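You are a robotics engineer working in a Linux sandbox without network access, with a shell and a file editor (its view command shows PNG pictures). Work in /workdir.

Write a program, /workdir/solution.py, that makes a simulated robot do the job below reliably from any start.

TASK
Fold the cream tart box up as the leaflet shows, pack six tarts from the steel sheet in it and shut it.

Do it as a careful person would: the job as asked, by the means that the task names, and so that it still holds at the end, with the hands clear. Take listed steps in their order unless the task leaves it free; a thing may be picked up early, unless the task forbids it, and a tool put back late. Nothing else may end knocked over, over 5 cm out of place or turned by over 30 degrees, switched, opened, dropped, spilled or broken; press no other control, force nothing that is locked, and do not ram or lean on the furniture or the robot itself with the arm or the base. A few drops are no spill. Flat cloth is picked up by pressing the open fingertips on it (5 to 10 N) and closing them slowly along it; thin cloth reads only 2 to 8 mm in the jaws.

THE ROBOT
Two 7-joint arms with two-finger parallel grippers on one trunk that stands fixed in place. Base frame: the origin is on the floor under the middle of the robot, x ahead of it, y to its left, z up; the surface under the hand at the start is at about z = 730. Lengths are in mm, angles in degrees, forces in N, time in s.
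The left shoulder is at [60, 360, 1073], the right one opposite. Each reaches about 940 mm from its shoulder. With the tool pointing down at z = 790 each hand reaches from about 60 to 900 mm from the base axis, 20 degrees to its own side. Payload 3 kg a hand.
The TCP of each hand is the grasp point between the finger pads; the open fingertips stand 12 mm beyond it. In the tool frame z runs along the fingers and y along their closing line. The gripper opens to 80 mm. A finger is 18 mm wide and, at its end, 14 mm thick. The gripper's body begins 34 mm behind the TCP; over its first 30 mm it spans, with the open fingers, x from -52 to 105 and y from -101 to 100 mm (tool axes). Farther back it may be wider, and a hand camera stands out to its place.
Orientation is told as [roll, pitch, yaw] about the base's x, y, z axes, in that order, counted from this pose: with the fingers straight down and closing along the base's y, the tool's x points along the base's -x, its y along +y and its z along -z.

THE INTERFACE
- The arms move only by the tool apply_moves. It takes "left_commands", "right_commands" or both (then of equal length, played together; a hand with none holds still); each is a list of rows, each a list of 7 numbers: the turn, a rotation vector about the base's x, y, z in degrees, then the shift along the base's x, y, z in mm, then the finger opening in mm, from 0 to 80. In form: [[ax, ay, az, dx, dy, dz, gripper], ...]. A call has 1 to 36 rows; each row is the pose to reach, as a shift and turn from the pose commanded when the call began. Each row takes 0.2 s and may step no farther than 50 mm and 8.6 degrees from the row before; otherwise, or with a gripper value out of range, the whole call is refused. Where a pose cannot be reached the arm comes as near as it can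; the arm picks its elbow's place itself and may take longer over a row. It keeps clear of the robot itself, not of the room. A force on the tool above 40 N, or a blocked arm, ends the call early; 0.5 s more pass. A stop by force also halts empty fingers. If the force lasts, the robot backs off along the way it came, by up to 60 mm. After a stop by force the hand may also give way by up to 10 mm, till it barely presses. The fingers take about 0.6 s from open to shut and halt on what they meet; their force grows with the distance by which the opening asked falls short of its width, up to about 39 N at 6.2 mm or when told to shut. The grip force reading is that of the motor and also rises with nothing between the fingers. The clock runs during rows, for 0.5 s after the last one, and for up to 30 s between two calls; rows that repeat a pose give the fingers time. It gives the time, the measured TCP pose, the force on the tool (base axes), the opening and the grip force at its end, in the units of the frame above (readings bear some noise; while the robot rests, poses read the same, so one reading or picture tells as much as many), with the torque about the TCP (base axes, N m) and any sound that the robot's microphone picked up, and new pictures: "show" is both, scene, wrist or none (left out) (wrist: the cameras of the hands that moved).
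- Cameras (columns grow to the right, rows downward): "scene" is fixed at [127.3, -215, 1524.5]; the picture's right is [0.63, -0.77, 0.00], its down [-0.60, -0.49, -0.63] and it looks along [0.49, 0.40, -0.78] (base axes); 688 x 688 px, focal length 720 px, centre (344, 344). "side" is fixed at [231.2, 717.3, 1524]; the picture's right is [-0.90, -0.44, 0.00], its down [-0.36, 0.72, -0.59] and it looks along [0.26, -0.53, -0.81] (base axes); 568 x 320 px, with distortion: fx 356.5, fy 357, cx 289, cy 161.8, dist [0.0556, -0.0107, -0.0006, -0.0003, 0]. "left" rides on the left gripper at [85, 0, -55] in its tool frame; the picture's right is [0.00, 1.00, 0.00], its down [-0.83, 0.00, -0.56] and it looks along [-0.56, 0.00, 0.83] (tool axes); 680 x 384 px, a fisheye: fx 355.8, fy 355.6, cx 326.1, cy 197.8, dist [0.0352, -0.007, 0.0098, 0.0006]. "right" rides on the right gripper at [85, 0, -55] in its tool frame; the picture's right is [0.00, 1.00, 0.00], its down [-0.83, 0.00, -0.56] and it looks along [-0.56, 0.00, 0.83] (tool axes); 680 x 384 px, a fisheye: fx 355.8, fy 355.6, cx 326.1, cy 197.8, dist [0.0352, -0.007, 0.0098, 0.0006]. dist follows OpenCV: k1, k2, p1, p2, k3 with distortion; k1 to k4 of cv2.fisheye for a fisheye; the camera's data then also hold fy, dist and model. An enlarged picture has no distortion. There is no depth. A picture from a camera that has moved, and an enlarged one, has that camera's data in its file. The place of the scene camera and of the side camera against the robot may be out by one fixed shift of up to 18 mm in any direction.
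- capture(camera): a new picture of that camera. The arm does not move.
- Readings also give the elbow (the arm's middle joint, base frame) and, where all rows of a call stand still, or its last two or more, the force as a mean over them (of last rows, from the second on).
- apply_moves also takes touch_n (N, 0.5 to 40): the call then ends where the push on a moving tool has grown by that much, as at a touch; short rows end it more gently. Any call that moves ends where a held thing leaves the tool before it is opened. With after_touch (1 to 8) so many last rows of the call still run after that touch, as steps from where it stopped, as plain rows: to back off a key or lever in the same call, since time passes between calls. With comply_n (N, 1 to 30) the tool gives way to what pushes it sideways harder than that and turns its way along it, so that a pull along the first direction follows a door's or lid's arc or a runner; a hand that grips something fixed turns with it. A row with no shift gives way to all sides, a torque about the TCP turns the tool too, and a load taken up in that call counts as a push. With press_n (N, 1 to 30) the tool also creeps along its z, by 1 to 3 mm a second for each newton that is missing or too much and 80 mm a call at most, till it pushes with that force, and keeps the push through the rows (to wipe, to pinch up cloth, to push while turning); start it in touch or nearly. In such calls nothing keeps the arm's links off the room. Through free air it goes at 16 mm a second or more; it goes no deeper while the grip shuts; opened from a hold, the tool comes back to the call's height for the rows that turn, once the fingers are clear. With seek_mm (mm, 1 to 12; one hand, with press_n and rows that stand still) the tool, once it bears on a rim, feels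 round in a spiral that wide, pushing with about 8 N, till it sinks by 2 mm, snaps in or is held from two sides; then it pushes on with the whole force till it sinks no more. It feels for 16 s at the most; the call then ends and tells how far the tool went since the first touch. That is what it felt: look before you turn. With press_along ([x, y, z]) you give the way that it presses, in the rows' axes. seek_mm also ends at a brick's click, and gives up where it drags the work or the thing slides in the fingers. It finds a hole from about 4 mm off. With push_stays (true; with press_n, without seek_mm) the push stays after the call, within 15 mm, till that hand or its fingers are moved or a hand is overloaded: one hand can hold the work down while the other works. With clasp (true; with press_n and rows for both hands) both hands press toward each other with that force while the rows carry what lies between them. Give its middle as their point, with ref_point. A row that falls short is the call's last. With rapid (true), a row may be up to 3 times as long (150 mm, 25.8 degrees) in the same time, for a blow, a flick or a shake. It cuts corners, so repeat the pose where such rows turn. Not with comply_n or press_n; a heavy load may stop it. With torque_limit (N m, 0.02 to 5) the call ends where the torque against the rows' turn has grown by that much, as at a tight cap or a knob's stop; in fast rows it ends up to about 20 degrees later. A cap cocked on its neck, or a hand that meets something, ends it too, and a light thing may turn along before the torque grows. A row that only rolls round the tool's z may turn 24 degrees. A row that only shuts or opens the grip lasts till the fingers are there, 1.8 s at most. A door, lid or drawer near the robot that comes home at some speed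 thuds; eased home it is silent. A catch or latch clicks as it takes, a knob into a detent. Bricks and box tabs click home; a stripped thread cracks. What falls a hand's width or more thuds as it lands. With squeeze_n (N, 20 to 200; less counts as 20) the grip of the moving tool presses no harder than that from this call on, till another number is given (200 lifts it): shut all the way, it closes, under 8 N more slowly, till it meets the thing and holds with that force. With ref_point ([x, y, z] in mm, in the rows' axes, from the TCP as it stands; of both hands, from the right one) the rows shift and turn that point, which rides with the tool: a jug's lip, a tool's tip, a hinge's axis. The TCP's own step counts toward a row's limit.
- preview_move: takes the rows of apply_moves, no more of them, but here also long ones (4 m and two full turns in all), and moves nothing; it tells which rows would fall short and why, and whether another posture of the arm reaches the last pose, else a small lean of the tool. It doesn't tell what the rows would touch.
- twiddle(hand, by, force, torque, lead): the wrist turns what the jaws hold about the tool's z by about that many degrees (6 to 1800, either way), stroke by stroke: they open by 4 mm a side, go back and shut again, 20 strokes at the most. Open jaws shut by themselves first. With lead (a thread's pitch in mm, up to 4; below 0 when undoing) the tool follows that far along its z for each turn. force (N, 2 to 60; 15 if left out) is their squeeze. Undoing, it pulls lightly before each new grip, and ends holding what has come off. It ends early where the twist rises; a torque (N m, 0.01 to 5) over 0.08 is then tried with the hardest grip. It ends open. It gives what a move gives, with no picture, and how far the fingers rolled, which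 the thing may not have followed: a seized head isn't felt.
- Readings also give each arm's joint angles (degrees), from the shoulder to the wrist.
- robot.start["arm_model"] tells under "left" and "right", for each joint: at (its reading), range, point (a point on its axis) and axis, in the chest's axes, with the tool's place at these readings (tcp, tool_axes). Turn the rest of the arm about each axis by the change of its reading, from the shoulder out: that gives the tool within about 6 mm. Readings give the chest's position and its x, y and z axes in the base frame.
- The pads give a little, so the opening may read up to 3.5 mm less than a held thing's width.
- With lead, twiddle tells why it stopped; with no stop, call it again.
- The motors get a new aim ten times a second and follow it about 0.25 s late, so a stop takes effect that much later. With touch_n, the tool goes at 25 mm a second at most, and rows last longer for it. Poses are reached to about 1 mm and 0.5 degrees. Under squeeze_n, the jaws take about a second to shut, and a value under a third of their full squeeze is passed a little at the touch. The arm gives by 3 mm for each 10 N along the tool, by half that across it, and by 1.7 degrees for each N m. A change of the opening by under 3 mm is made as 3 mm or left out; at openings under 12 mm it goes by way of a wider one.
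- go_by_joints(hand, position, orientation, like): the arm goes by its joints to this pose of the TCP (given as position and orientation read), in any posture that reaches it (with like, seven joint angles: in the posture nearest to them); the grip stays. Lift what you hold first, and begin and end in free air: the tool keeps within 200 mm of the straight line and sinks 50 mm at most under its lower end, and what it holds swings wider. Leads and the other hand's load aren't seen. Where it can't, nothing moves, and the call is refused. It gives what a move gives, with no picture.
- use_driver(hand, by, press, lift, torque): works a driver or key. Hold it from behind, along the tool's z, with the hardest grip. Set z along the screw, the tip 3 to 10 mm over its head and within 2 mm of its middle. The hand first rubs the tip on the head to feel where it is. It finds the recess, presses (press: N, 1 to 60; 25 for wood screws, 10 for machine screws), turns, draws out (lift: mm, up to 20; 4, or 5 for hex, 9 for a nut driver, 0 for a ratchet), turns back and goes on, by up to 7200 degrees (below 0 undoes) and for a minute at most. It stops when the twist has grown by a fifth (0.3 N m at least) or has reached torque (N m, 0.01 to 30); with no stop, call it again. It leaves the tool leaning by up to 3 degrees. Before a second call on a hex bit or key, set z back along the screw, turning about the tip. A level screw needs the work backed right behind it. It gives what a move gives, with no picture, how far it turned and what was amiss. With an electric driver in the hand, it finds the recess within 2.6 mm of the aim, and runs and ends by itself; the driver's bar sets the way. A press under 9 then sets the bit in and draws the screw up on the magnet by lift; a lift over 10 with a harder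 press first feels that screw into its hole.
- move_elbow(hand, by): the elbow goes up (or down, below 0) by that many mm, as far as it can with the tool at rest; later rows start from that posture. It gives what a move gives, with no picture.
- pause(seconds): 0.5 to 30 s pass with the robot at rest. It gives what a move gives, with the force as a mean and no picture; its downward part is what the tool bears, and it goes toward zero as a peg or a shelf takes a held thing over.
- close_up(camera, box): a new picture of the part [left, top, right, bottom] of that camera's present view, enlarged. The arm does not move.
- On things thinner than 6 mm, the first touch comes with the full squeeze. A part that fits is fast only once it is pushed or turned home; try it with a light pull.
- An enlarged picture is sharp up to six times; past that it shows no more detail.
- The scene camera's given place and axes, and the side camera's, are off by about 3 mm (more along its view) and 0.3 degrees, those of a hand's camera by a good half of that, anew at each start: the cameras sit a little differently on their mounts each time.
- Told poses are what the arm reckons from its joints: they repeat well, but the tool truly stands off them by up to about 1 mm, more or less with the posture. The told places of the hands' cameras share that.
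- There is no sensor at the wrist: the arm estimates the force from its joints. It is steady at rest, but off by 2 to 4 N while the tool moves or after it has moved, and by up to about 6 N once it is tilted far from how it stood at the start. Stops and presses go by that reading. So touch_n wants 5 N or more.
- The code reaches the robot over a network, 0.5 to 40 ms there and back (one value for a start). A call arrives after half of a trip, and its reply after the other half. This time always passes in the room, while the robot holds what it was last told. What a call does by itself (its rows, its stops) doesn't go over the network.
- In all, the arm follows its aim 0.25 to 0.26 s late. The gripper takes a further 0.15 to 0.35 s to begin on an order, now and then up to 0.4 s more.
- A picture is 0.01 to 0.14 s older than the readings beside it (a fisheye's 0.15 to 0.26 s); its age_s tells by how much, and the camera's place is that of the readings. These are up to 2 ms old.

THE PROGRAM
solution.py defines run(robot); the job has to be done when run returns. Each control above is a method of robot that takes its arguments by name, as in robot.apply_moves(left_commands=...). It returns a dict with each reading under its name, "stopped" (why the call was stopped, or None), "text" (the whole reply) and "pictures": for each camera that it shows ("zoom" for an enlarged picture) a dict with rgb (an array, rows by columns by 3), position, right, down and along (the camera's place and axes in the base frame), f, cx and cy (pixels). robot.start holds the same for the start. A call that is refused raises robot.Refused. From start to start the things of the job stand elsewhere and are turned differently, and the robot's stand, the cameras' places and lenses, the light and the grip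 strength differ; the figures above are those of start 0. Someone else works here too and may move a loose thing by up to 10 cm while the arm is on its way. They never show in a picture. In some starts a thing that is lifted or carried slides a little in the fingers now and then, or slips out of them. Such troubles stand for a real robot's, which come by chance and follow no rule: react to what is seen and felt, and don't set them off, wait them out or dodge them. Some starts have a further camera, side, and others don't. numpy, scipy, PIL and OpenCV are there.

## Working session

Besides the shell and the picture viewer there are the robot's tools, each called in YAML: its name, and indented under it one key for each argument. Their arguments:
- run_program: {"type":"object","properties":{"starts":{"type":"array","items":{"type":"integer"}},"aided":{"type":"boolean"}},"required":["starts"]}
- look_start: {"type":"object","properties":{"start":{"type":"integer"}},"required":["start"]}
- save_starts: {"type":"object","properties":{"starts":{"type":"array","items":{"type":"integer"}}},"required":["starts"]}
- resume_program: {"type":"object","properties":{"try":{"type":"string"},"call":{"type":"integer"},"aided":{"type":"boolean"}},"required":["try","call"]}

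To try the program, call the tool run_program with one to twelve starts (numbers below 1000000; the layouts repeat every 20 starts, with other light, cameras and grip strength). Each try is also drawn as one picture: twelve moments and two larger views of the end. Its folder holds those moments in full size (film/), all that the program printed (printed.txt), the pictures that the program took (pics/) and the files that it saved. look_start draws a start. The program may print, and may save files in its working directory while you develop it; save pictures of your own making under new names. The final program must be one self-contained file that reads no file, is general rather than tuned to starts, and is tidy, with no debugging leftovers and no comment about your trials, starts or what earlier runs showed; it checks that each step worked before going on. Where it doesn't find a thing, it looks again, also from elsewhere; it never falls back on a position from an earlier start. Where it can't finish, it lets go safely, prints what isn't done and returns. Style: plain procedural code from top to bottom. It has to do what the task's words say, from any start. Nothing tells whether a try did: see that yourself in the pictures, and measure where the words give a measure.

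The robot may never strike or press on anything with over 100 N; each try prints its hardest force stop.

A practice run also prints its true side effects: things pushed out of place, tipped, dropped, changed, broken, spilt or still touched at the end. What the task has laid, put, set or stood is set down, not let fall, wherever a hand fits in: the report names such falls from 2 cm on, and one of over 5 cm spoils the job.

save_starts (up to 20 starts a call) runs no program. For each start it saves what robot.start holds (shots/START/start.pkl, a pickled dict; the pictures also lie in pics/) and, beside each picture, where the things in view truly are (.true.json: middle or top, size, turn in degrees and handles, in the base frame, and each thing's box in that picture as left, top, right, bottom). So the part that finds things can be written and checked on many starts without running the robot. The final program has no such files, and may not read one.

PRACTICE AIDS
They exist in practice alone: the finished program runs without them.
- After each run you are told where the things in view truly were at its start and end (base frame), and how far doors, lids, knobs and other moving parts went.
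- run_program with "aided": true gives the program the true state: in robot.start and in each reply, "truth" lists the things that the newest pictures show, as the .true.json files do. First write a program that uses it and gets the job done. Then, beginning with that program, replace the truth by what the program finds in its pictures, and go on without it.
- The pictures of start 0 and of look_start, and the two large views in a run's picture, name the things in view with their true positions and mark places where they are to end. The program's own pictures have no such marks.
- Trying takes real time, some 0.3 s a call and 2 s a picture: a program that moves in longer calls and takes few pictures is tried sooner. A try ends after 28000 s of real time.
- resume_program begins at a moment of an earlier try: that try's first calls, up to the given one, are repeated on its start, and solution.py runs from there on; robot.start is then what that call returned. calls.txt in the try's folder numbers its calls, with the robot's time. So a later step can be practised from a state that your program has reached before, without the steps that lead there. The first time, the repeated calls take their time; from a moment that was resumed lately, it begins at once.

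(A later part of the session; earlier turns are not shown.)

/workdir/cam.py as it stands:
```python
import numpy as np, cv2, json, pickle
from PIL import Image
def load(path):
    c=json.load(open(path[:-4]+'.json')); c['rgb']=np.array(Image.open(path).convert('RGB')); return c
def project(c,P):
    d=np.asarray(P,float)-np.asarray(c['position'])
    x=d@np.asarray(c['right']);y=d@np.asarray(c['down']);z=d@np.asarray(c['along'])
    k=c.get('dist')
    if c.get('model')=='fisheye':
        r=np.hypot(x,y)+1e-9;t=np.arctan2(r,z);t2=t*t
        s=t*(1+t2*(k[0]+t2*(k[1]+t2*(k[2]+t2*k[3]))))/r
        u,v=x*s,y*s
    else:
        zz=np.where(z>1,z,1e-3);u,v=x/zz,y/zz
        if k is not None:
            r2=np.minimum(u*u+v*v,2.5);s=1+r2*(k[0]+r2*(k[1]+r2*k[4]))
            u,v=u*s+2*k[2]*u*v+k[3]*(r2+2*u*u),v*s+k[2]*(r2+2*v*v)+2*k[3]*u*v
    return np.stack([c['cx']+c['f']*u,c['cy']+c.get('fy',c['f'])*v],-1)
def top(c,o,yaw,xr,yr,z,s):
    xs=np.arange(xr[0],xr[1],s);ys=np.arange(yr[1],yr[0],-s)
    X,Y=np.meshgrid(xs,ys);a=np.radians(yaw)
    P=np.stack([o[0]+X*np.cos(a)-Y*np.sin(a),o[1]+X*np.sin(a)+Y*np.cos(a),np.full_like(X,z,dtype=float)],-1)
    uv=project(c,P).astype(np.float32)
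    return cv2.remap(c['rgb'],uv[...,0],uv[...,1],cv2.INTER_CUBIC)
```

View /workdir/pics/m.png

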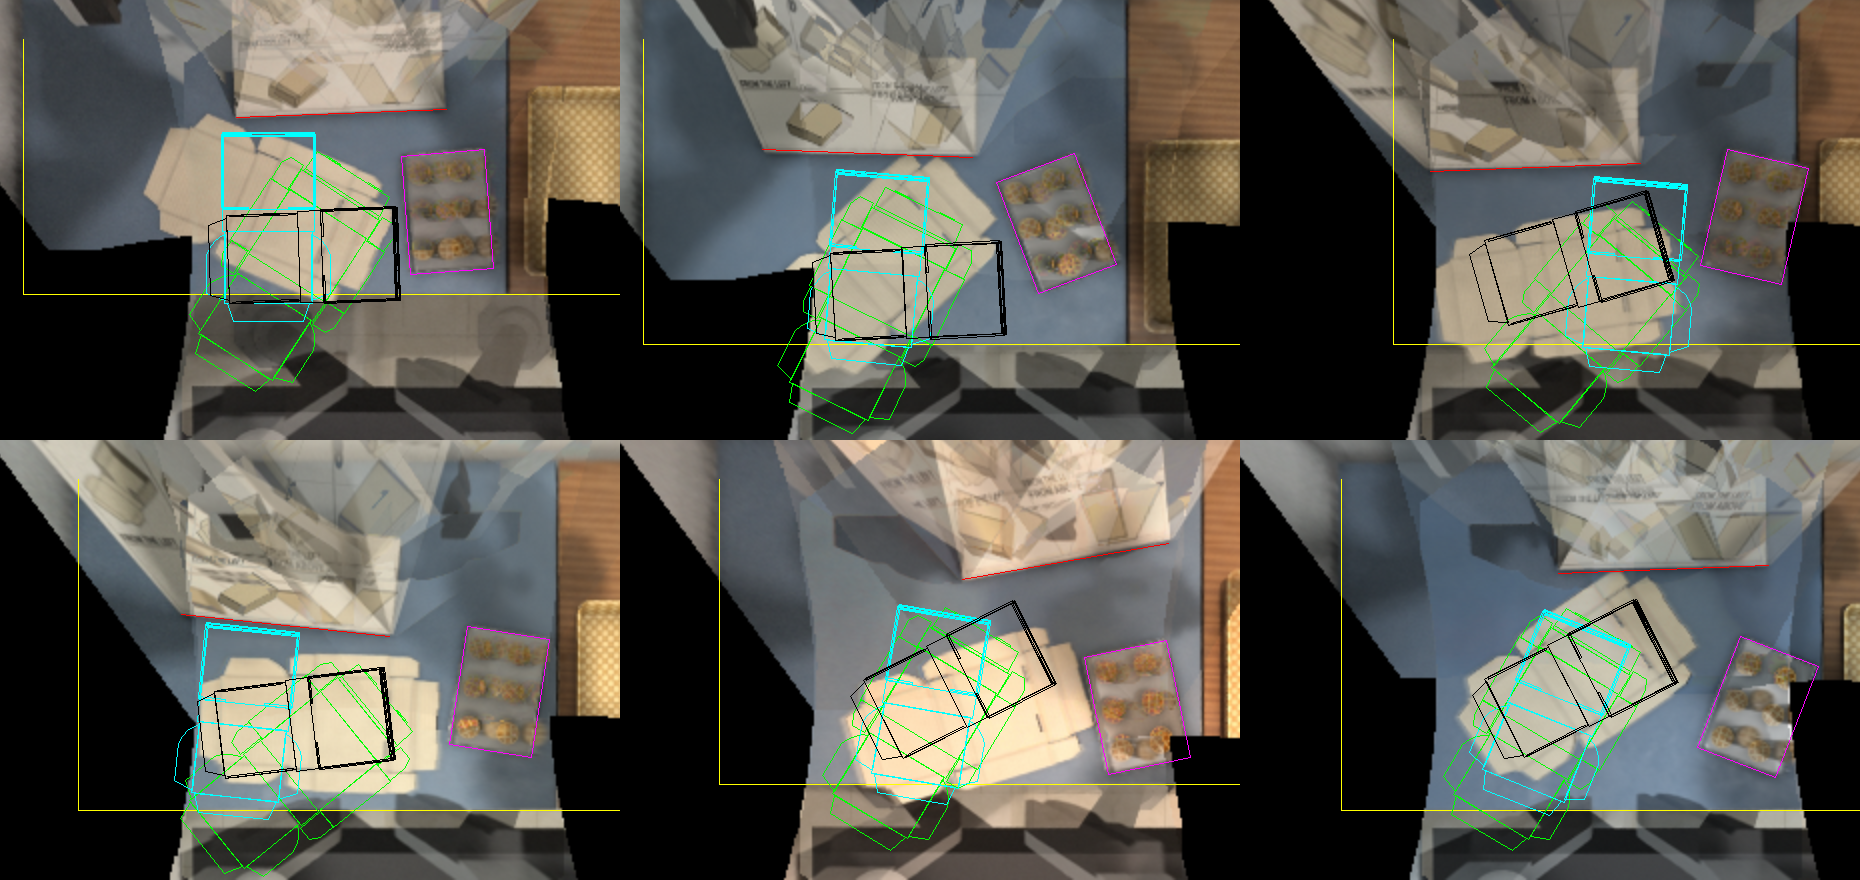

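```bash
cd /workdir; ls; ls src; wc -l src/*.py lib*.py; cat mk.sh
```

```text
__pycache__
cam.py
k2.py
k3.py
kin.py
lib0.py
lib1.py
lib2.py
lib3.py
lib4.py
lib5.py
mk.sh
off.py
old
pics
runs
shots
show.sh
solution.py
src
start0
t1.py
t2.py
t3.py
a_motion.py
b_vision.py
c_plan.py
t_survey.py
  230 src/a_motion.py
  324 src/b_vision.py
  149 src/c_plan.py
   23 src/t_survey.py
  128 lib0.py
   34 lib1.py
   76 lib2.py
   64 lib3.py
  108 lib4.py
  126 lib5.py
 1262 total
#!/bin/bash
cat "$@" > solution.py; python3 -m py_compile solution.py
```

```bash
cd /workdir; cat src/a_motion.py
```

```text
"""Fold the cream tart box as the leaflet shows, pack six tarts in it and shut it.

The hand cameras track a hinged model of the box by its outline against the blue mat. Each crease
is over-bent and held, because card springs back, while the other hand pins the box down.

Box frame: the origin is on the table under the middle of the base, y points to the lid, z up.
A hand pose is (TCP, tool axes as columns, finger opening). Lengths are in mm, angles in degrees.
"""
import cv2
import numpy as np
from scipy.optimize import least_squares
from scipy.sparse import csr_matrix
from scipy.sparse.csgraph import dijkstra
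from scipy.spatial.transform import Rotation

X, Y, Z = np.eye(3)
HANDS = ('left', 'right')
OTHER = {'left': 'right', 'right': 'left'}
SIDE = {'left': 1, 'right': -1}
TOOL_DOWN = np.diag([-1.0, 1.0, -1.0])
TABLE = 730.0
CARD = 2.9
TIP = (0, 0, 12)
TIP_FRONT = (-9, 0, 12)
TIP_BACK = (9, 0, 12)

S = {}


class Trouble(Exception):
    """A step did not go as planned and may be tried again."""


class Unfinished(Exception):
    """The job cannot be finished."""


# ---------------------------------------------------------------- geometry

def unit(v):
    return np.asarray(v, float) / np.linalg.norm(v)


def rot(axis, degrees):
    return cv2.Rodrigues(unit(axis) * np.radians(degrees))[0]


def sin(degrees):
    return np.sin(np.radians(degrees))


def cos(degrees):
    return np.cos(np.radians(degrees))


def wrapped(degrees):
    return (degrees + 180) % 360 - 180


def leaning(camera_side, lean=0):
    """Tool axes with the fingers down, the camera on the given side and the hand leaning to it."""
    side = unit(camera_side)
    z = -side * sin(lean) - Z * cos(lean)
    x = side * cos(lean) - Z * sin(lean)
    return np.stack([x, np.cross(z, x), z], 1)


def to_world(points, box=None):
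    box = box or S['box']
    return np.asarray(points, float) @ rot(Z, box['yaw']).T + [box['x'], box['y'], TABLE]


def to_box(points, box=None):
    box = box or S['box']
    return (np.asarray(points, float) - [box['x'], box['y'], TABLE]) @ rot(Z, box['yaw'])


def at(place, axes, opening, point=TIP, box=None):
    """The hand pose that puts a point of the tool on a place given in the box frame."""
    box = box or S['box']
    axes = rot(Z, box['yaw']) @ axes
    return to_world(place, box) - axes @ np.asarray(point, float), axes, opening


def above(x, y, height, yaw, opening=80):
    """A pose in the base frame with the fingers down and their tips at a height over the table."""
    return np.array([x, y, TABLE + height + TIP[2]]), rot(Z, yaw) @ TOOL_DOWN, opening


# ---------------------------------------------------------------- moving the arms

def reading(hand, name):
    return np.array(S['reply'][hand + '_' + name], float)


def measured(hand):
    turn = Rotation.from_euler('xyz', reading(hand, 'orientation'), degrees=True).as_matrix()
    return reading(hand, 'position'), turn @ TOOL_DOWN


def tip_height(hand):
    position, axes = measured(hand)
    return (position + axes @ TIP)[2] - TABLE


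def box_force(hand):
    return reading(hand, 'contact_force') @ rot(Z, S['box']['yaw'])


def sync(*hands):
    """Count further rows from where the hands are measured to be."""
    for hand in hands:
        S['aim'][hand] = measured(hand) + (S['aim'][hand][2],)


def shifted(hand, shift, opening=None):
    position, axes, now = S['aim'][hand]
    return position + np.asarray(shift, float), axes, now if opening is None else opening


def rows_through(start, poses, mm, degrees):
    rows = []
    for end in poses:
        turn = Rotation.from_matrix(end[1] @ start[1].T).as_rotvec()
        steps = max(np.linalg.norm(end[0] - start[0]) / mm, np.degrees(np.linalg.norm(turn)) / degrees)
        count = max(1, int(np.ceil(steps - 1e-6)))
        for t in np.arange(1, count + 1) / count:
            rows.append((start[0] + (end[0] - start[0]) * t,
                         Rotation.from_rotvec(turn * t).as_matrix() @ start[1],
                         start[2] + (end[2] - start[2]) * t))
        start = end
    return rows


def move_both(ways, mm=40, degrees=8, **options):
    """Move each given hand through its poses. Raises Trouble where the robot stops or falls short."""
    rows = {hand: rows_through(S['aim'][hand], poses, mm, degrees) for hand, poses in ways.items()}
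    count = max(len(r) for r in rows.values())
    for hand in rows:
        rows[hand] += rows[hand][-1:] * (count - len(rows[hand]))
    for first in range(0, count, 36):
        commands = {}
        for hand in rows:
            origin, axes, _ = S['aim'][hand]
            commands[hand + '_commands'] = [
                np.r_[Rotation.from_matrix(a @ axes.T).as_rotvec(degrees=True), p - origin, np.clip(g, 0, 80)].tolist()
                for p, a, g in rows[hand][first:first + 36]]
            S['aim'][hand] = rows[hand][first:first + 36][-1]
        reply = S['reply'] = S['robot'].apply_moves(**commands, **options)
        short = any(np.linalg.norm(measured(hand)[0] - S['aim'][hand][0]) > 16 for hand in rows)
        if reply['stopped'] or short:
            sync(*HANDS)
            raise Trouble(reply['stopped'] or 'a hand fell short of its aim')


def move(hand, poses, **options):
    move_both({hand: poses}, **options)


def pause(seconds):
    S['reply'] = S['robot'].pause(seconds=seconds)


def bearing_of(hand, position):
    x, y, _ = position - S['shoulder'][hand]
    return np.degrees(np.arctan2(y, x))


def yaw_of(hand, pose):
    """The hand's turn about the vertical, counted within the range of its wrist."""
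    middle = bearing_of(hand, pose[0]) - 45 * SIDE[hand]
    return middle + wrapped(np.degrees(np.arctan2(-pose[1][1, 0], -pose[1][0, 0])) - middle)


def arm_points(hand, joints):
    """The TCP and the tool axes at these joint angles."""
    model = S['arms'][hand]
    points = np.array(list(model['point']) + [model['tcp']], float)
    axes = np.array(model['axis'], float)
    tool = np.array(model['tool_axes'], float).T
    for i in range(7):
        turn = rot(axes[i], joints[i] - model['at'][i])
        points[i + 1:] = (points[i + 1:] - points[i]) @ turn.T + points[i]
        axes[i + 1:] = axes[i + 1:] @ turn.T
        tool = turn @ tool
    return points[7] + S['chest'], tool


def right_posture(hand):
    """Bring the elbow back upright if it has drifted, so that the arms can work close together."""
    if abs(reading(hand, 'joint angles')[2]) < 8:
        return
    position, axes, opening = S['aim'][hand]
    low, high = np.array(S['arms'][hand]['range'], float).T
    bearing = bearing_of(hand, position)
    guess = [-SIDE[hand] * bearing, 25, 0, 120, 0, 40, SIDE[hand] * (yaw_of(hand, S['aim'][hand]) - bearing)]

    def misfit(joints):
        tcp, tool = arm_points(hand, joints)
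        return np.r_[tcp - position, 300 * Rotation.from_matrix(tool @ axes.T).as_rotvec(), joints[2]]

    joints = least_squares(misfit, np.clip(guess, low + 1, high - 1), bounds=(low, high), xtol=1e-4).x
    orientation = Rotation.from_matrix(axes @ TOOL_DOWN).as_euler('xyz', degrees=True)
    try:
        S['reply'] = S['robot'].go_by_joints(hand=hand, position=position.tolist(),
                                             orientation=orientation.tolist(), like=joints.tolist())
    except S['robot'].Refused:
        return
    sync(hand)


def route(hand, goal, height):
    """Up to a height, across with the wrist turning inside its range, and down to the goal."""
    position, axes, opening = S['aim'][hand]
    z = max(position[2], goal[0][2], TABLE + height + TIP[2])
    z_from, z_to = max(position[2], TABLE + height + TIP[2]), max(goal[0][2], TABLE + height + TIP[2])
    poses = [(np.r_[position[:2], z_from], axes, opening)] if z_from > position[2] + 1 else []
    first, last = yaw_of(hand, S['aim'][hand]), yaw_of(hand, goal)
    if abs(last - first) > 120:
        for t in (1 / 3, 2 / 3):
            between = position + (goal[0] - position) * t
            poses.append((np.r_[between[:2], z], rot(Z, first + (last - first) * t) @ TOOL_DOWN, goal[2]))
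    poses.append((np.r_[goal[0][:2], z_to], goal[1], goal[2]))
    return poses + [goal] * 3


def go(goals, height=90):
    """Bring hands to their goals through free air, with the fingertips at least this high on the way."""
    move_both({hand: route(hand, goal, height) for hand, goal in goals.items()})
    sync(*goals)
```

```bash
cd /workdir; cat src/b_vision.py
```

```text
# ---------------------------------------------------------------- the box as hinged panels

def band(half_width, y0, y1):
    return [(-half_width, y0), (half_width, y0), (half_width, y1), (-half_width, y1)]


def blank_panels():
    """Each panel of the flat blank: its parent, a point of its crease, the way out from it, its outline."""
    panels = {
        'base': (None, (0, 0), X, band(91.5, -76.5, 76.5)),
        'front wall': ('base', (0, -76.5), -Y, band(92.8, -121.7, -76.5)),
        'wall top': ('front wall', (0, -121.7), -Y, band(88.5, -128.4, -121.7)),
        'inner wall': ('wall top', (0, -128.4), -Y, [(-88.5, -128.4), (88.5, -128.4), (85.7, -170.2), (-85.7, -170.2)]),
        'back wall': ('base', (0, 76.5), Y, band(91.5, 76.5, 121.5)),
        'lid': ('back wall', (0, 121.5), Y, band(87.5, 121.5, 264.5)),
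        'tuck': ('lid', (0, 264.5), Y, [(-82.2, 264.5), (82.2, 264.5), (70.5, 301.2), (-70.5, 301.2)]),
    }
    for hand, s in SIDE.items():
        def mirrored(outline):
            return [(s * x, y) for x, y in outline]
        side = hand + ' side'
        panels[side] = ('base', (s * 91.5, 0), s * X, mirrored([(91.5, -73.5), (136.4, -73.5), (136.4, 73.5), (91.5, 73.5)]))
        panels[hand + ' back ear'] = (side, (0, 73.5), Y, mirrored(
            [(94.8, 73.5), (134.4, 73.5), (134.4, 106), (124, 126.1), (94.8, 126.1)]))
        panels[hand + ' front ear'] = (side, (0, -73.5), -Y, mirrored(
            [(94.8, -73.5), (134.4, -73.5), (134.4, -111), (123.5, -130.6), (94.8, -130.6)]))
        panels[hand + ' wing'] = ('lid', (s * 86.6, 0), s * X, mirrored(
            [(86.6, 127), (98, 133), (108, 142), (117, 155), (123.7, 169), (123.7, 244), (86.6, 258.5)]))
        panels[hand + ' tab'] = ('inner wall', (0, -170.2), -Y, mirrored([(33, -170.2), (67, -170.2), (66, -173.1), (34, -173.1)]))
    return panels


PANELS = blank_panels()
SLABS = {name: np.array([(x, y, z) for z in (0, CARD) for x, y in panel[3]]) for name, panel in PANELS.items()}
PLACE = ['x', 'y', 'yaw']


def panel_frames(box):
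    """For each panel, the turn and shift that take it from the flat blank into the base frame."""
    frames = {None: (rot(Z, box['yaw']), np.array([box['x'], box['y'], TABLE]))}
    for name, (parent, crease, out, _) in PANELS.items():
        turn, shift = frames[parent]
        if box.get(name):
            pivot = np.array([*crease, CARD / 2])
            fold = rot([out[1], -out[0], 0], box[name])
            turn, shift = turn @ fold, shift + turn @ (pivot - fold @ pivot)
        frames[name] = turn, shift
    return frames


def panel_corners(box):
    frames = panel_frames(box)
    return {name: slab @ frames[name][0].T + frames[name][1] for name, slab in SLABS.items()}


# ---------------------------------------------------------------- pictures

FOCAL = 356.0
SIZE = (920, 520)
CENTRE = np.array(SIZE) / 2
CARD_WARMTH = 0.45


def straightened(picture):
    """A fisheye picture as a pinhole camera would take it, and where it has content."""
    u, v = np.meshgrid((np.arange(SIZE[0]) - CENTRE[0]) / FOCAL, (np.arange(SIZE[1]) - CENTRE[1]) / FOCAL)
    radius = np.hypot(u, v) + 1e-9
    angle = np.arctan(radius)
    scale = angle * np.polyval([*picture['dist'][3::-1], 1], angle ** 2) / radius
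    column = (picture['cx'] + picture['f'] * u * scale).astype(np.float32)
    row = (picture['cy'] + picture['fy'] * v * scale).astype(np.float32)
    height, width = picture['rgb'].shape[:2]
    image = cv2.remap(picture['rgb'].astype(np.float32), column, row, cv2.INTER_LINEAR)
    return image, (column > 1) & (row > 1) & (column < width - 2) & (row < height - 2)


def view_of(hand, picture):
    """A picture as warmth: 0 on the mat, about 0.6 on grey, 1 on card and over 2 on pastry."""
    image, seen = straightened(picture)
    red, _, blue = cv2.split(cv2.GaussianBlur(image, (0, 0), 0.7) + 3)
    ratio = np.log(red / blue)
    lit = np.sort(ratio[seen & (blue > 45)])
    bluest = lit[len(lit) // 50]
    level = float(np.median(lit[lit < bluest + 0.1]))
    if hand not in S['mat'] or level < S['mat'][hand] + 0.06:
        S['mat'][hand] = level
    level = S['mat'][hand]
    warmth = np.where(seen & (red + blue > 30), (ratio - level) / CARD_WARMTH, 0.6).astype(np.float32)
    return {'hand': hand, 'warmth': warmth, 'seen': seen, 'bright': red + blue,
            'blueness': blue - red * np.float32(np.exp(-level - CARD_WARMTH)),
            'mat': warmth < 0.3, 'card': (warmth > 0.85) & (warmth < 1.6),
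            'position': np.array(picture['position'], float),
            'axes': np.array([picture['right'], picture['down'], picture['along']], float).T}


def snap(hand):
    return view_of(hand, S['robot'].capture(camera=hand)['pictures'][hand])


def camera(view, mount=None):
    """Place and axes of a view's camera, corrected for how it sits on its mount."""
    mount = S['mount'][view['hand']] if mount is None else mount
    return (view['position'] + view['axes'] @ mount[:3],
            view['axes'] @ Rotation.from_rotvec(np.radians(mount[3:6])).as_matrix())


def project(place, points):
    local = (points - place[0]) @ place[1]
    return CENTRE + FOCAL * local[..., :2] / np.maximum(local[..., 2:], 15)


def sample(image, pixels, outside):
    pixels = np.clip(pixels, -9, 9999).astype(np.float32)
    return cv2.remap(image, pixels[..., 0], pixels[..., 1], cv2.INTER_LINEAR, borderValue=outside)


def filled(polygons, size):
    mask = np.zeros(size[::-1], np.uint8)
    for polygon in polygons:
        cv2.fillConvexPoly(mask, cv2.convexHull(np.round(polygon * 8).astype(np.int32)), 1, shift=3)
    return mask


# ---------------------------------------------------------------- fitting the box to pictures

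def outline_points(view, box):
    """Points of the model's outer outline in a view: their panels, flat places, pixels and outward normals."""
    place = camera(view)
    pixels = {name: project(place, corners) for name, corners in panel_corners(box).items()}
    covered = filled(pixels.values(), SIZE).astype(np.float32)
    frames = panel_frames(box)
    owners, flat, spots, normals = [], [], [], []
    for index, (name, corners) in enumerate(pixels.items()):
        hull = cv2.convexHull(corners.astype(np.float32), returnPoints=False)[:, 0]
        for i, j in zip(hull, np.roll(hull, -1)):
            along = corners[j] - corners[i]
            count = int(min(np.linalg.norm(along), 900) / 5)
            if count:
                points = SLABS[name][i] + (np.arange(count)[:, None] + 0.5) / count * (SLABS[name][j] - SLABS[name][i])
                normal = unit([along[1], -along[0]])
                owners += [index] * count
                flat.append(points)
                spots.append(project(place, points @ frames[name][0].T + frames[name][1]))
                normals += [normal * np.sign(normal @ (corners[i] - corners.mean(0)))] * count
    if not owners:
        return np.zeros(0, int), np.zeros((0, 3)), np.zeros((0, 2)), np.zeros((0, 2))
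    flat, spots, normals = np.vstack(flat), np.vstack(spots), np.array(normals)
    beyond = spots[:, None] + normals[:, None] * np.array([2.0, 4.0, 6.0])[:, None]
    keep = (sample(covered, beyond, 1).max(1) < 0.5) & (sample(view['seen'].astype(np.float32), beyond, 0).min(1) > 0.9)
    return np.array(owners)[keep], flat[keep], spots[keep], normals[keep]


def edge_matches(view, box, reach):
    """For each outline point, the nearest place along its normal where card gives way to mat."""
    owners, flat, spots, normals = outline_points(view, box)
    if not len(owners):
        return owners, flat, spots, normals
    steps = np.arange(-reach - 4, reach + 4.1, 0.5)
    pixels = spots[:, None] + normals[:, None] * steps[:, None]
    warmth, blueness = sample(view['warmth'], pixels, 0.6), sample(view['blueness'], pixels, 0)
    k = np.arange(8, len(steps) - 9)
    half = (blueness[:, k + 6] + blueness[:, k + 8]) / 4
    inside = np.maximum(warmth[:, k - 5], warmth[:, k - 8])
    crossing = ((blueness[:, k] < half) & (blueness[:, k + 1] >= half) & (inside > 0.8) & (inside < 1.7)
                & (warmth[:, k + 6] < 0.35) & (warmth[:, k + 8] < 0.3))
    best = np.where(crossing, abs(steps[k]), np.inf).argmin(1)
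    rows = np.arange(len(best))
    low, high = blueness[rows, k[best]], blueness[rows, k[best] + 1]
    offset = steps[k[best]] + 0.5 * (half[rows, best] - low) / np.maximum(high - low, 1e-3)
    found = crossing[rows, best]
    return owners[found], flat[found], (spots + normals * offset[:, None])[found], normals[found]


def edge_errors(box, views, matches, mounts):
    frames = panel_frames(box)
    turns = np.array([frames[name][0] for name in PANELS])
    shifts = np.array([frames[name][1] for name in PANELS])
    errors = []
    for view, (owners, flat, edges, normals) in zip(views, matches):
        mount = mounts[view['hand']]
        pixels = project(camera(view, mount), np.einsum('nij,nj->ni', turns[owners], flat) + shifts[owners])
        errors.append(((edges - pixels) * normals).sum(1) - mount[6])
    return np.concatenate(errors)


def fit(views, box, hinges=(), reaches=(16, 8, 4, 3)):
    """The box's place and the named hinge angles that suit the outlines best.

    Also gives the number of outline points that agree and how far the place may be off, in mm.
    """
    names = PLACE + list(hinges)
    first = np.array([box.get(name, 0.0) for name in names], float)
    leeway = np.array([15, 15, 8] + [12] * len(hinges), float)
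    values = first
    for reach in reaches:
        matches = [edge_matches(view, {**box, **dict(zip(names, values))}, reach) for view in views]

        def misfit(v):
            return np.r_[edge_errors({**box, **dict(zip(names, v))}, views, matches, S['mount']), (v - first) / leeway]

        result = least_squares(misfit, values, loss='cauchy', f_scale=reach / 4, max_nfev=12)
        values = result.x
    spread = np.sqrt(np.diag(np.linalg.pinv(result.jac.T @ result.jac)))
    agreeing = int((abs(result.fun[:-len(names)]) < 1.5).sum())
    return {**box, **dict(zip(names, values.tolist()))}, agreeing, float(np.linalg.norm(spread[:3] * [1, 1, 2.5]))


def calibrate(views, box):
    """Find the mounts of both hand cameras together with the place of the flat blank."""
    leeway = np.tile([2, 2, 2, 0.25, 0.25, 0.25, 1], 2)
    values = np.r_[[box[name] for name in PLACE], S['mount']['left'], S['mount']['right']]
    for reach in (8, 4, 3):
        matches = [edge_matches(view, box, reach) for view in views]

        def misfit(v):
            mounts = {'left': v[3:10], 'right': v[10:]}
            return np.r_[edge_errors(dict(zip(PLACE, v)), views, matches, mounts), 3 * v[3:] / leeway]

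        values = least_squares(misfit, values, loss='soft_l1', f_scale=reach / 4, max_nfev=12).x
        box = dict(zip(PLACE, values.tolist()))
        S['mount'] = {'left': values[3:10], 'right': values[10:]}
    return box


# ---------------------------------------------------------------- the table from above

CELL = 4.0
GRID = np.stack(np.meshgrid(np.arange(100, 1100, CELL), np.arange(-480, 1000, CELL), indexing='ij'), -1)


def from_above(view, key, places=GRID, height=0.0, outside=0.0):
    points = np.concatenate([places, np.full(places.shape[:-1] + (1,), TABLE + height)], -1)
    place = camera(view)
    ahead = (points - place[0]) @ place[1][:, 2] > 15
    return np.where(ahead, sample(view[key].astype(np.float32), project(place, points), outside), outside)


def correlate(image, kernel):
    return cv2.filter2D(image.astype(np.float32), -1, kernel.astype(np.float32), borderType=cv2.BORDER_CONSTANT)


def search(views, box, yaws):
    """The place where the box's shadow on the table covers most card and has most mat around it."""
    maps = [(from_above(view, 'card'), from_above(view, 'mat')) for view in views]
    best = (-np.inf, box)
    for yaw in yaws:
        corners = panel_corners({**box, 'yaw': yaw}).values()
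        score = 0
        for view, (card, mat) in zip(views, maps):
            eye = camera(view)[0]
            shadows = [eye + (c - eye) * (eye[2] - TABLE) / np.maximum(eye[2] - c[:, 2:], 40) for c in corners]
            shape = filled([((s[:, :2] - [box['x'], box['y']]) / CELL + 90)[:, ::-1] for s in shadows], (181, 181))
            ring = cv2.dilate(shape, np.ones((7, 7), np.uint8)) - shape
            score = score + correlate(card, shape - 3.0 * ring) + correlate(mat, 3.0 * ring - 2.0 * shape)
        if score.max() > best[0]:
            x, y = GRID[np.unravel_index(score.argmax(), score.shape)]
            best = score.max(), {**box, 'x': x, 'y': y, 'yaw': float(yaw)}
    return best[1]


def contradiction(views, box):
    """The share of the model's outline that the pictures clearly show to be elsewhere."""
    wrong = right = 0
    for view in views:
        _, _, spots, normals = outline_points(view, box)
        if len(spots):
            inner, outer = sample(view['warmth'], spots[:, None] + normals[:, None] * [[-4], [4]], 0.6).T
            wrong += ((inner < 0.3) | ((outer > 0.95) & (outer < 1.5))).sum()
            right += ((inner > 0.8) & (outer < 0.3)).sum()
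    return wrong / max(wrong + right, 1)


def scan_hinges(views, box, choices):
    """Of several sets of hinge angles, the first that covers about as much card and as little mat as any."""
    worth = [view['card'] - 2.0 * view['mat'] for view in views]
    scores = []
    for choice in choices:
        corners = panel_corners({**box, **choice}).values()
        scores.append(sum((filled([project(camera(view), c) for c in corners], SIZE) * w).sum()
                          for view, w in zip(views, worth)))
    return {**box, **choices[int(np.argmax(np.array(scores) > max(scores) - 150))]}


def find_tarts(view, height):
    """The middles of the round pastry tops in a view, taken to lie at this height over the table."""
    origin = view['position'][:2] - 400
    places = origin + np.stack(np.meshgrid(np.arange(800.0), np.arange(800.0), indexing='ij'), -1)
    warmth = from_above(view, 'warmth', places, height)
    pastry = cv2.morphologyEx((warmth > 1.75).astype(np.uint8), cv2.MORPH_CLOSE, np.ones((3, 3), np.uint8))
    tarts = []
    for contour in cv2.findContours(pastry, cv2.RETR_EXTERNAL, cv2.CHAIN_APPROX_NONE)[0]:
        (column, row), radius = cv2.minEnclosingCircle(contour)
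        moments = cv2.moments(contour)
        if 16 < radius < 27 and moments['m00'] > 0.72 * np.pi * radius ** 2:
            tarts.append(origin + [moments['m01'] / moments['m00'], moments['m10'] / moments['m00']])
    return tarts


def read_table(views):
    """Find the table's near edge, the wall to the left and the leaflet's foot from where the mat shows."""
    mat = np.max([from_above(view, 'mat') for view in views], 0) > 0.9
    mat = cv2.morphologyEx(mat.astype(np.uint8), cv2.MORPH_OPEN, np.ones((3, 3), np.uint8)) > 0
    columns, rows = mat.sum(0) > 25, mat.sum(1) > 25
    if not columns.any() or not rows.any():
        raise Trouble('the mat is not in view')
    S['edge'] = np.percentile(GRID[mat.argmax(0)[columns], 0, 0], 25) - CELL / 2
    S['wall'] = np.percentile(GRID[0, -1 - mat[:, ::-1].argmax(1)[rows], 1], 80)
    blank = filled([((c[:, :2] - GRID[0, 0]) / CELL)[:, ::-1] for c in panel_corners(S['box']).values()], mat.shape[::-1])
    known = cv2.dilate(blank, np.ones((3, 3), np.uint8)) > 0
    known |= sheet_distance(np.dstack([GRID, np.full(mat.shape, TABLE)])) < 4
    seen = np.max([from_above(view, 'seen') for view in views], 0) > 0.9
    evidence = np.where(mat | known, 1.0, -1.0 * seen) * (GRID[..., 0] > S['edge'] + 150)
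    offsets = (np.indices((141, 141)).transpose(1, 2, 0) - 70) * CELL
    best = -np.inf
    for yaw in np.arange(-40, 41, 2.0):
        depth, across = offsets @ [cos(yaw), sin(yaw)], abs(offsets @ [-sin(yaw), cos(yaw)])
        stand = (depth > 0) & (depth < 40) & (across < 210)
        around = (depth > -40) & (depth < 40) & (across < 250) & ~stand
        score = correlate(evidence, around - 1.5 * stand)
        if score.max() > best:
            best = score.max()
            S['leaflet'] = (*GRID[np.unravel_index(score.argmax(), score.shape)], yaw)
```

```bash
cd /workdir; cat src/c_plan.py; cat src/t_survey.py; cat off.py
```

```text
# ---------------------------------------------------------------- where there is room to work

HAND_SHAPE = np.array([(x, y, -34) for x in (-32, 32) for y in (-101, 0, 101)]
                      + [(105, -18, -40), (105, 18, -40), (-52, 0, -40), (0, -25, 12), (0, 25, 12)], float)
WRIST = np.array([0, 0, -207.0])
ORIGIN = {'x': 0.0, 'y': 0.0, 'yaw': 0.0}


def leaflet_distance(points):
    x, y, yaw = S['leaflet']
    dx, dy, height = points[..., 0] - x, points[..., 1] - y, points[..., 2] - TABLE
    depth, across = dx * cos(yaw) + dy * sin(yaw), dy * cos(yaw) - dx * sin(yaw)
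    return np.maximum(np.maximum(height * sin(20) - depth * cos(20), abs(across) - 210), height - 265)


def sheet_distance(points):
    (x, y), (length, width), yaw = S['sheet']
    dx, dy = points[..., 0] - x, points[..., 1] - y
    along, across = dx * cos(yaw) + dy * sin(yaw), dy * cos(yaw) - dx * sin(yaw)
    return np.maximum(np.maximum(abs(along) - length / 2, abs(across) - width / 2) - 46, (points[..., 2] - TABLE - 26) * 3)


def clearance(points):
    """How far sets of points keep from the leaflet, the sheet with its tarts and the wall."""
    return np.minimum(np.minimum(leaflet_distance(points), sheet_distance(points)), S['wall'] - points[..., 1]).min(-1)


def placed(points, places):
    """Points of the box frame in the base frame, for each of many places (x, y, yaw) of the box."""
    points = np.asarray(points, np.float32)
    x, y, yaw = np.asarray(places, np.float32).T[..., None]
    c, s = cos(yaw), sin(yaw)
    return np.stack(np.broadcast_arrays(x + points[:, 0] * c - points[:, 1] * s,
                                        y + points[:, 0] * s + points[:, 1] * c, points[:, 2] + TABLE), -1)


def box_margin(places):
    """Room around the box as it is folded now, with its base well on the table."""
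    corners = np.vstack(list(panel_corners({**S['box'], **ORIGIN}).values()))
    hull = cv2.convexHull(corners[:, :2].astype(np.float32))[:, 0]
    rim = np.vstack([np.linspace(a, b, int(np.linalg.norm(b - a) / 40) + 1, endpoint=False)
                     for a, b in zip(hull, np.roll(hull, -1, 0))])
    around = clearance(placed(np.c_[rim, np.zeros(len(rim))], places))
    return np.minimum(around, placed([(0, 0, 0), (0, 70, 0)], places)[..., 0].min(1) - S['edge'] - 35)


def hand_margin(hand, stance, places):
    """Room and reach for a hand with its fingertips at (x, y, z), its camera to a side, at a lean."""
    spot, side, lean = stance
    axes = leaning(side, lean)
    tcp = np.asarray(spot, float) - axes @ TIP
    points = placed(np.vstack([spot, tcp + axes @ WRIST, tcp + HAND_SHAPE @ axes.T]), places)
    arm = points[:, 1, :2] - S['shoulder'][hand][:2]
    reach, bearing = np.hypot(*arm.T), np.degrees(np.arctan2(arm[:, 1], arm[:, 0]))
    yaw = np.degrees(np.arctan2(-side[1], -side[0])) + np.asarray(places)[:, 2]
    margins = [clearance(points[:, 2:]), 790 - reach, reach - 275, 145 - abs(wrapped(yaw - bearing + 45 * SIDE[hand]))]
    if spot[2] < 5:
        margins.append(points[:, 0, 0] - S['edge'] - 12)
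    return np.min(margins, 0)


def arms_margin(left_spot, right_spot, places):
    """How well the line between the hands keeps away from both forearms."""
    left, right = placed([(*left_spot[:2], 0), (*right_spot[:2], 0)], places).transpose(1, 0, 2)[..., :2]

    def direction(v):
        return np.degrees(np.arctan2(v[:, 1], v[:, 0]))

    across = direction(left - right)
    return 3 * np.minimum(wrapped(across - direction(left - S['shoulder']['left'][:2])) - 60,
                          120 - wrapped(across - direction(right - S['shoulder']['right'][:2])))


def mirror(stance):
    (x, y, z), side, lean = stance
    return (-x, y, z), side * [-1, 1, 1], lean


SIDE_STANCES = [((150, 0, 0), X, 0), ((150, 0, 7), X, 15), ((125, 130, 14), X, 20), ((125, -130, 14), X, 20), ((62, 0, 0), X, 0)]
WING_STANCES = [((138, 205, 0), X, 0), ((138, 205, 7), X, 15), ((58, 205, 0), X, 0)]
STAGES = {
    'walls': {'yaws': (40, 76), 'pairs': [((62, 0), (-62, 0))],
              'left': SIDE_STANCES + [((64, 150, 0), X, 0)],
              'right': [mirror(s) for s in SIDE_STANCES] + [((-18, -190, 0), -X, 0), ((-68, -218, 5), -X, 0)]},
    'wings': {'yaws': (56, 104), 'pairs': [((58, 205), (-58, 205))],
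              'left': WING_STANCES, 'right': [mirror(s) for s in WING_STANCES]},
    'lid': {'yaws': (-12, 24), 'pairs': [((0, 260), (0, 145)), ((0, 30), (0, -70))],
            'left': [((0, 315, 0), Y, 0), ((0, 315, 7), Y, 15), ((40, 306, 0), Y, 0), ((-40, 306, 0), Y, 0), ((0, 30, 48), Y, 0)],
            'right': [((47, 137, 0), -Y, 8), ((-47, 137, 0), -Y, 8), ((-92, -15, 12), -Y, 0), ((0, -78, 50), -Y, 30),
                      ((49, -23, 7), X - Y, 0), ((49, 27, 7), X - Y, 0)]},
}


def stage_margin(stage, places):
    plan = STAGES[stage]
    margins = [box_margin(places)]
    margins += [hand_margin(hand, stance, places) for hand in HANDS for stance in plan[hand]]
    margins += [arms_margin(left, right, places) for left, right in plan['pairs']]
    return np.min(margins, 0)


def box_place():
    return np.array([S['box'][name] for name in PLACE])


def lattice(low, high, steps):
    return np.stack(np.meshgrid(*[np.arange(a, b + 1, s) for a, b, s in zip(low, high, steps)], indexing='ij'), -1)


def best_place(stage):
    """The place with the most room for a stage of the work, and how much room that is."""
    low, high = STAGES[stage]['yaws']
    places = lattice((S['edge'] + 40, -60, low), (S['edge'] + 400, 380, high), (12, 12, 4)).reshape(-1, 3)
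    for _ in range(2):
        margins = stage_margin(stage, places)
        worth = np.minimum(margins, 30) - 0.02 * np.linalg.norm((places - box_place()) * [1, 1, 3], axis=1)
        place, margin = places[worth.argmax()], margins[worth.argmax()]
        places = place + lattice((-12, -12, -3), (12, 12, 3), (3, 3, 1)).reshape(-1, 3)
    return place, margin


def plan_path(goal, margin_of):
    """Closely spaced places from the box's own to the goal, along the way that has the most room."""
    start, steps = box_place(), np.array([10, 10, 4.0])
    low = np.minimum(start, goal) - [110, 110, 12]
    places = lattice(low, np.maximum(start, goal) + [110, 110, 12], steps)
    index = np.arange(places[..., 0].size).reshape(places.shape[:3])
    places = places.reshape(-1, 3)
    cost = 1 + (np.maximum(0, 22 - margin_of(places)) / 6) ** 2
    sources, targets, weights = [], [], []
    for step in list(np.ndindex(3, 3, 3))[:13]:
        step = np.array(step) - 1
        a = index[tuple(slice(max(0, -d), n - max(0, d)) for d, n in zip(step, index.shape))].ravel()
        b = index[tuple(slice(max(0, d), n - max(0, -d)) for d, n in zip(step, index.shape))].ravel()
        sources.append(a)
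        targets.append(b)
        weights.append(np.linalg.norm(step) * (cost[a] + cost[b]))
    graph = csr_matrix((np.concatenate(weights), (np.concatenate(sources), np.concatenate(targets))), (len(places),) * 2)
    first, last = (index[tuple(np.round((p - low) / steps).astype(int))] for p in (start, goal))
    toward_goal = dijkstra(graph, directed=False, indices=last, return_predecessors=True)[1]
    nodes = [first]
    while nodes[-1] != last:
        nodes.append(toward_goal[nodes[-1]])
    path = np.vstack([start, places[nodes[1:-1]], goal])
    for _ in range(3):
        path[1:-1] = (path[:-2] + 2 * path[1:-1] + path[2:]) / 4
    return path
def run(robot):
    import json
    S.update(robot=robot, reply=robot.start, aim={}, arms=robot.start['arm_model'], chest=np.array(robot.start['chest position']))
    S['shoulder']={h:np.array(S['arms'][h]['point'][0])+S['chest'] for h in HANDS}
    for h in HANDS: S['aim'][h]=measured(h)+(80,)
    T={}
    def snap(h):
        r=robot.capture(camera=h)
        for t in r['truth']: T[t['name']]=t
        b=T.get('cream tart box',{}); print(h,b.get('centre'),b.get('yaw'),[t['centre'][:2] for t in r['truth'] if t['name']=='tart'][:6],reading(h,'joint angles').round())
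        json.dump({'truth':r['truth'],'hand':h,'p':measured(h)[0].tolist(),'R':measured(h)[1].tolist()},open('snap%d.json'%S.setdefault('n',0),'w')); S['n']+=1
    go({'left':above(480,420,290,-90),'right':above(480,-150,290,90)},270)
    snap('left'); snap('right')
    b=T['cream tart box']; c=np.array(b['centre'][:2])+60*np.array([-sin(b['yaw']),cos(b['yaw'])])
    x=np.clip(c[0],400,520)
    go({'right':above(480,-250,290,90)},270)
    go({'left':above(x,c[1]-150,290,90)},270); snap('left')
    go({'left':above(x,min(c[1]+150,480),290,-90)},270); snap('left')
    go({'left':above(450,500,290,-90)},270)
    go({'right':above(x,c[1]-170,290,90)},270); snap('right')
    go({'right':above(x,c[1]-170,290,-90)},270)
    go({'right':above(x,min(c[1]+60,250),290,-90)},270); snap('right')
    print(S['reply']['text'])
import glob,json,time,sys,os
import numpy as np
from PIL import Image
from cam import load
np.set_printoptions(precision=2,suppress=True,linewidth=220)
for f in sorted(glob.glob('/workdir/src/[a-e]_*.py')): exec(compile(open(f).read(),f,'exec'))
def reset():
    S.clear(); S.update(mat={},mount={h:np.zeros(7) for h in HANDS},shoulder={'left':np.array([60,360,1073.]),'right':np.array([60,-360,1073.])})
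def views_in(d):
    out=[]
    for f in sorted(glob.glob(d+'/pics/*.png'),key=lambda f:int(os.path.basename(f).split('_')[0])):
        h=os.path.basename(f)[:-4].split('_')[1]
        if h in HANDS:
            c=load(f); v=view_of(h,c); v['file']=f; v['pic']=c; out.append(v)
    return out
def draw(v,box,reach=4):
    im=straightened(v['pic'])[0].astype(np.uint8).copy()
    for p in outline_points(v,box)[2]: cv2.circle(im,tuple(int(round(x)) for x in p),1,(255,0,0),-1)
    for p in edge_matches(v,box,reach)[2]: cv2.circle(im,tuple(int(round(x)) for x in p),1,(0,255,0),-1)
    return im
def sheet(ims,cols,name='pics/m.png',scale=1):
    ims=[cv2.resize(i,None,fx=scale,fy=scale,interpolation=cv2.INTER_AREA) for i in ims]
    ims+=[ims[0]*0]*(-len(ims)%cols)
    Image.fromarray(np.vstack([np.hstack(ims[i:i+cols]) for i in range(0,len(ims),cols)])).save(name)
```

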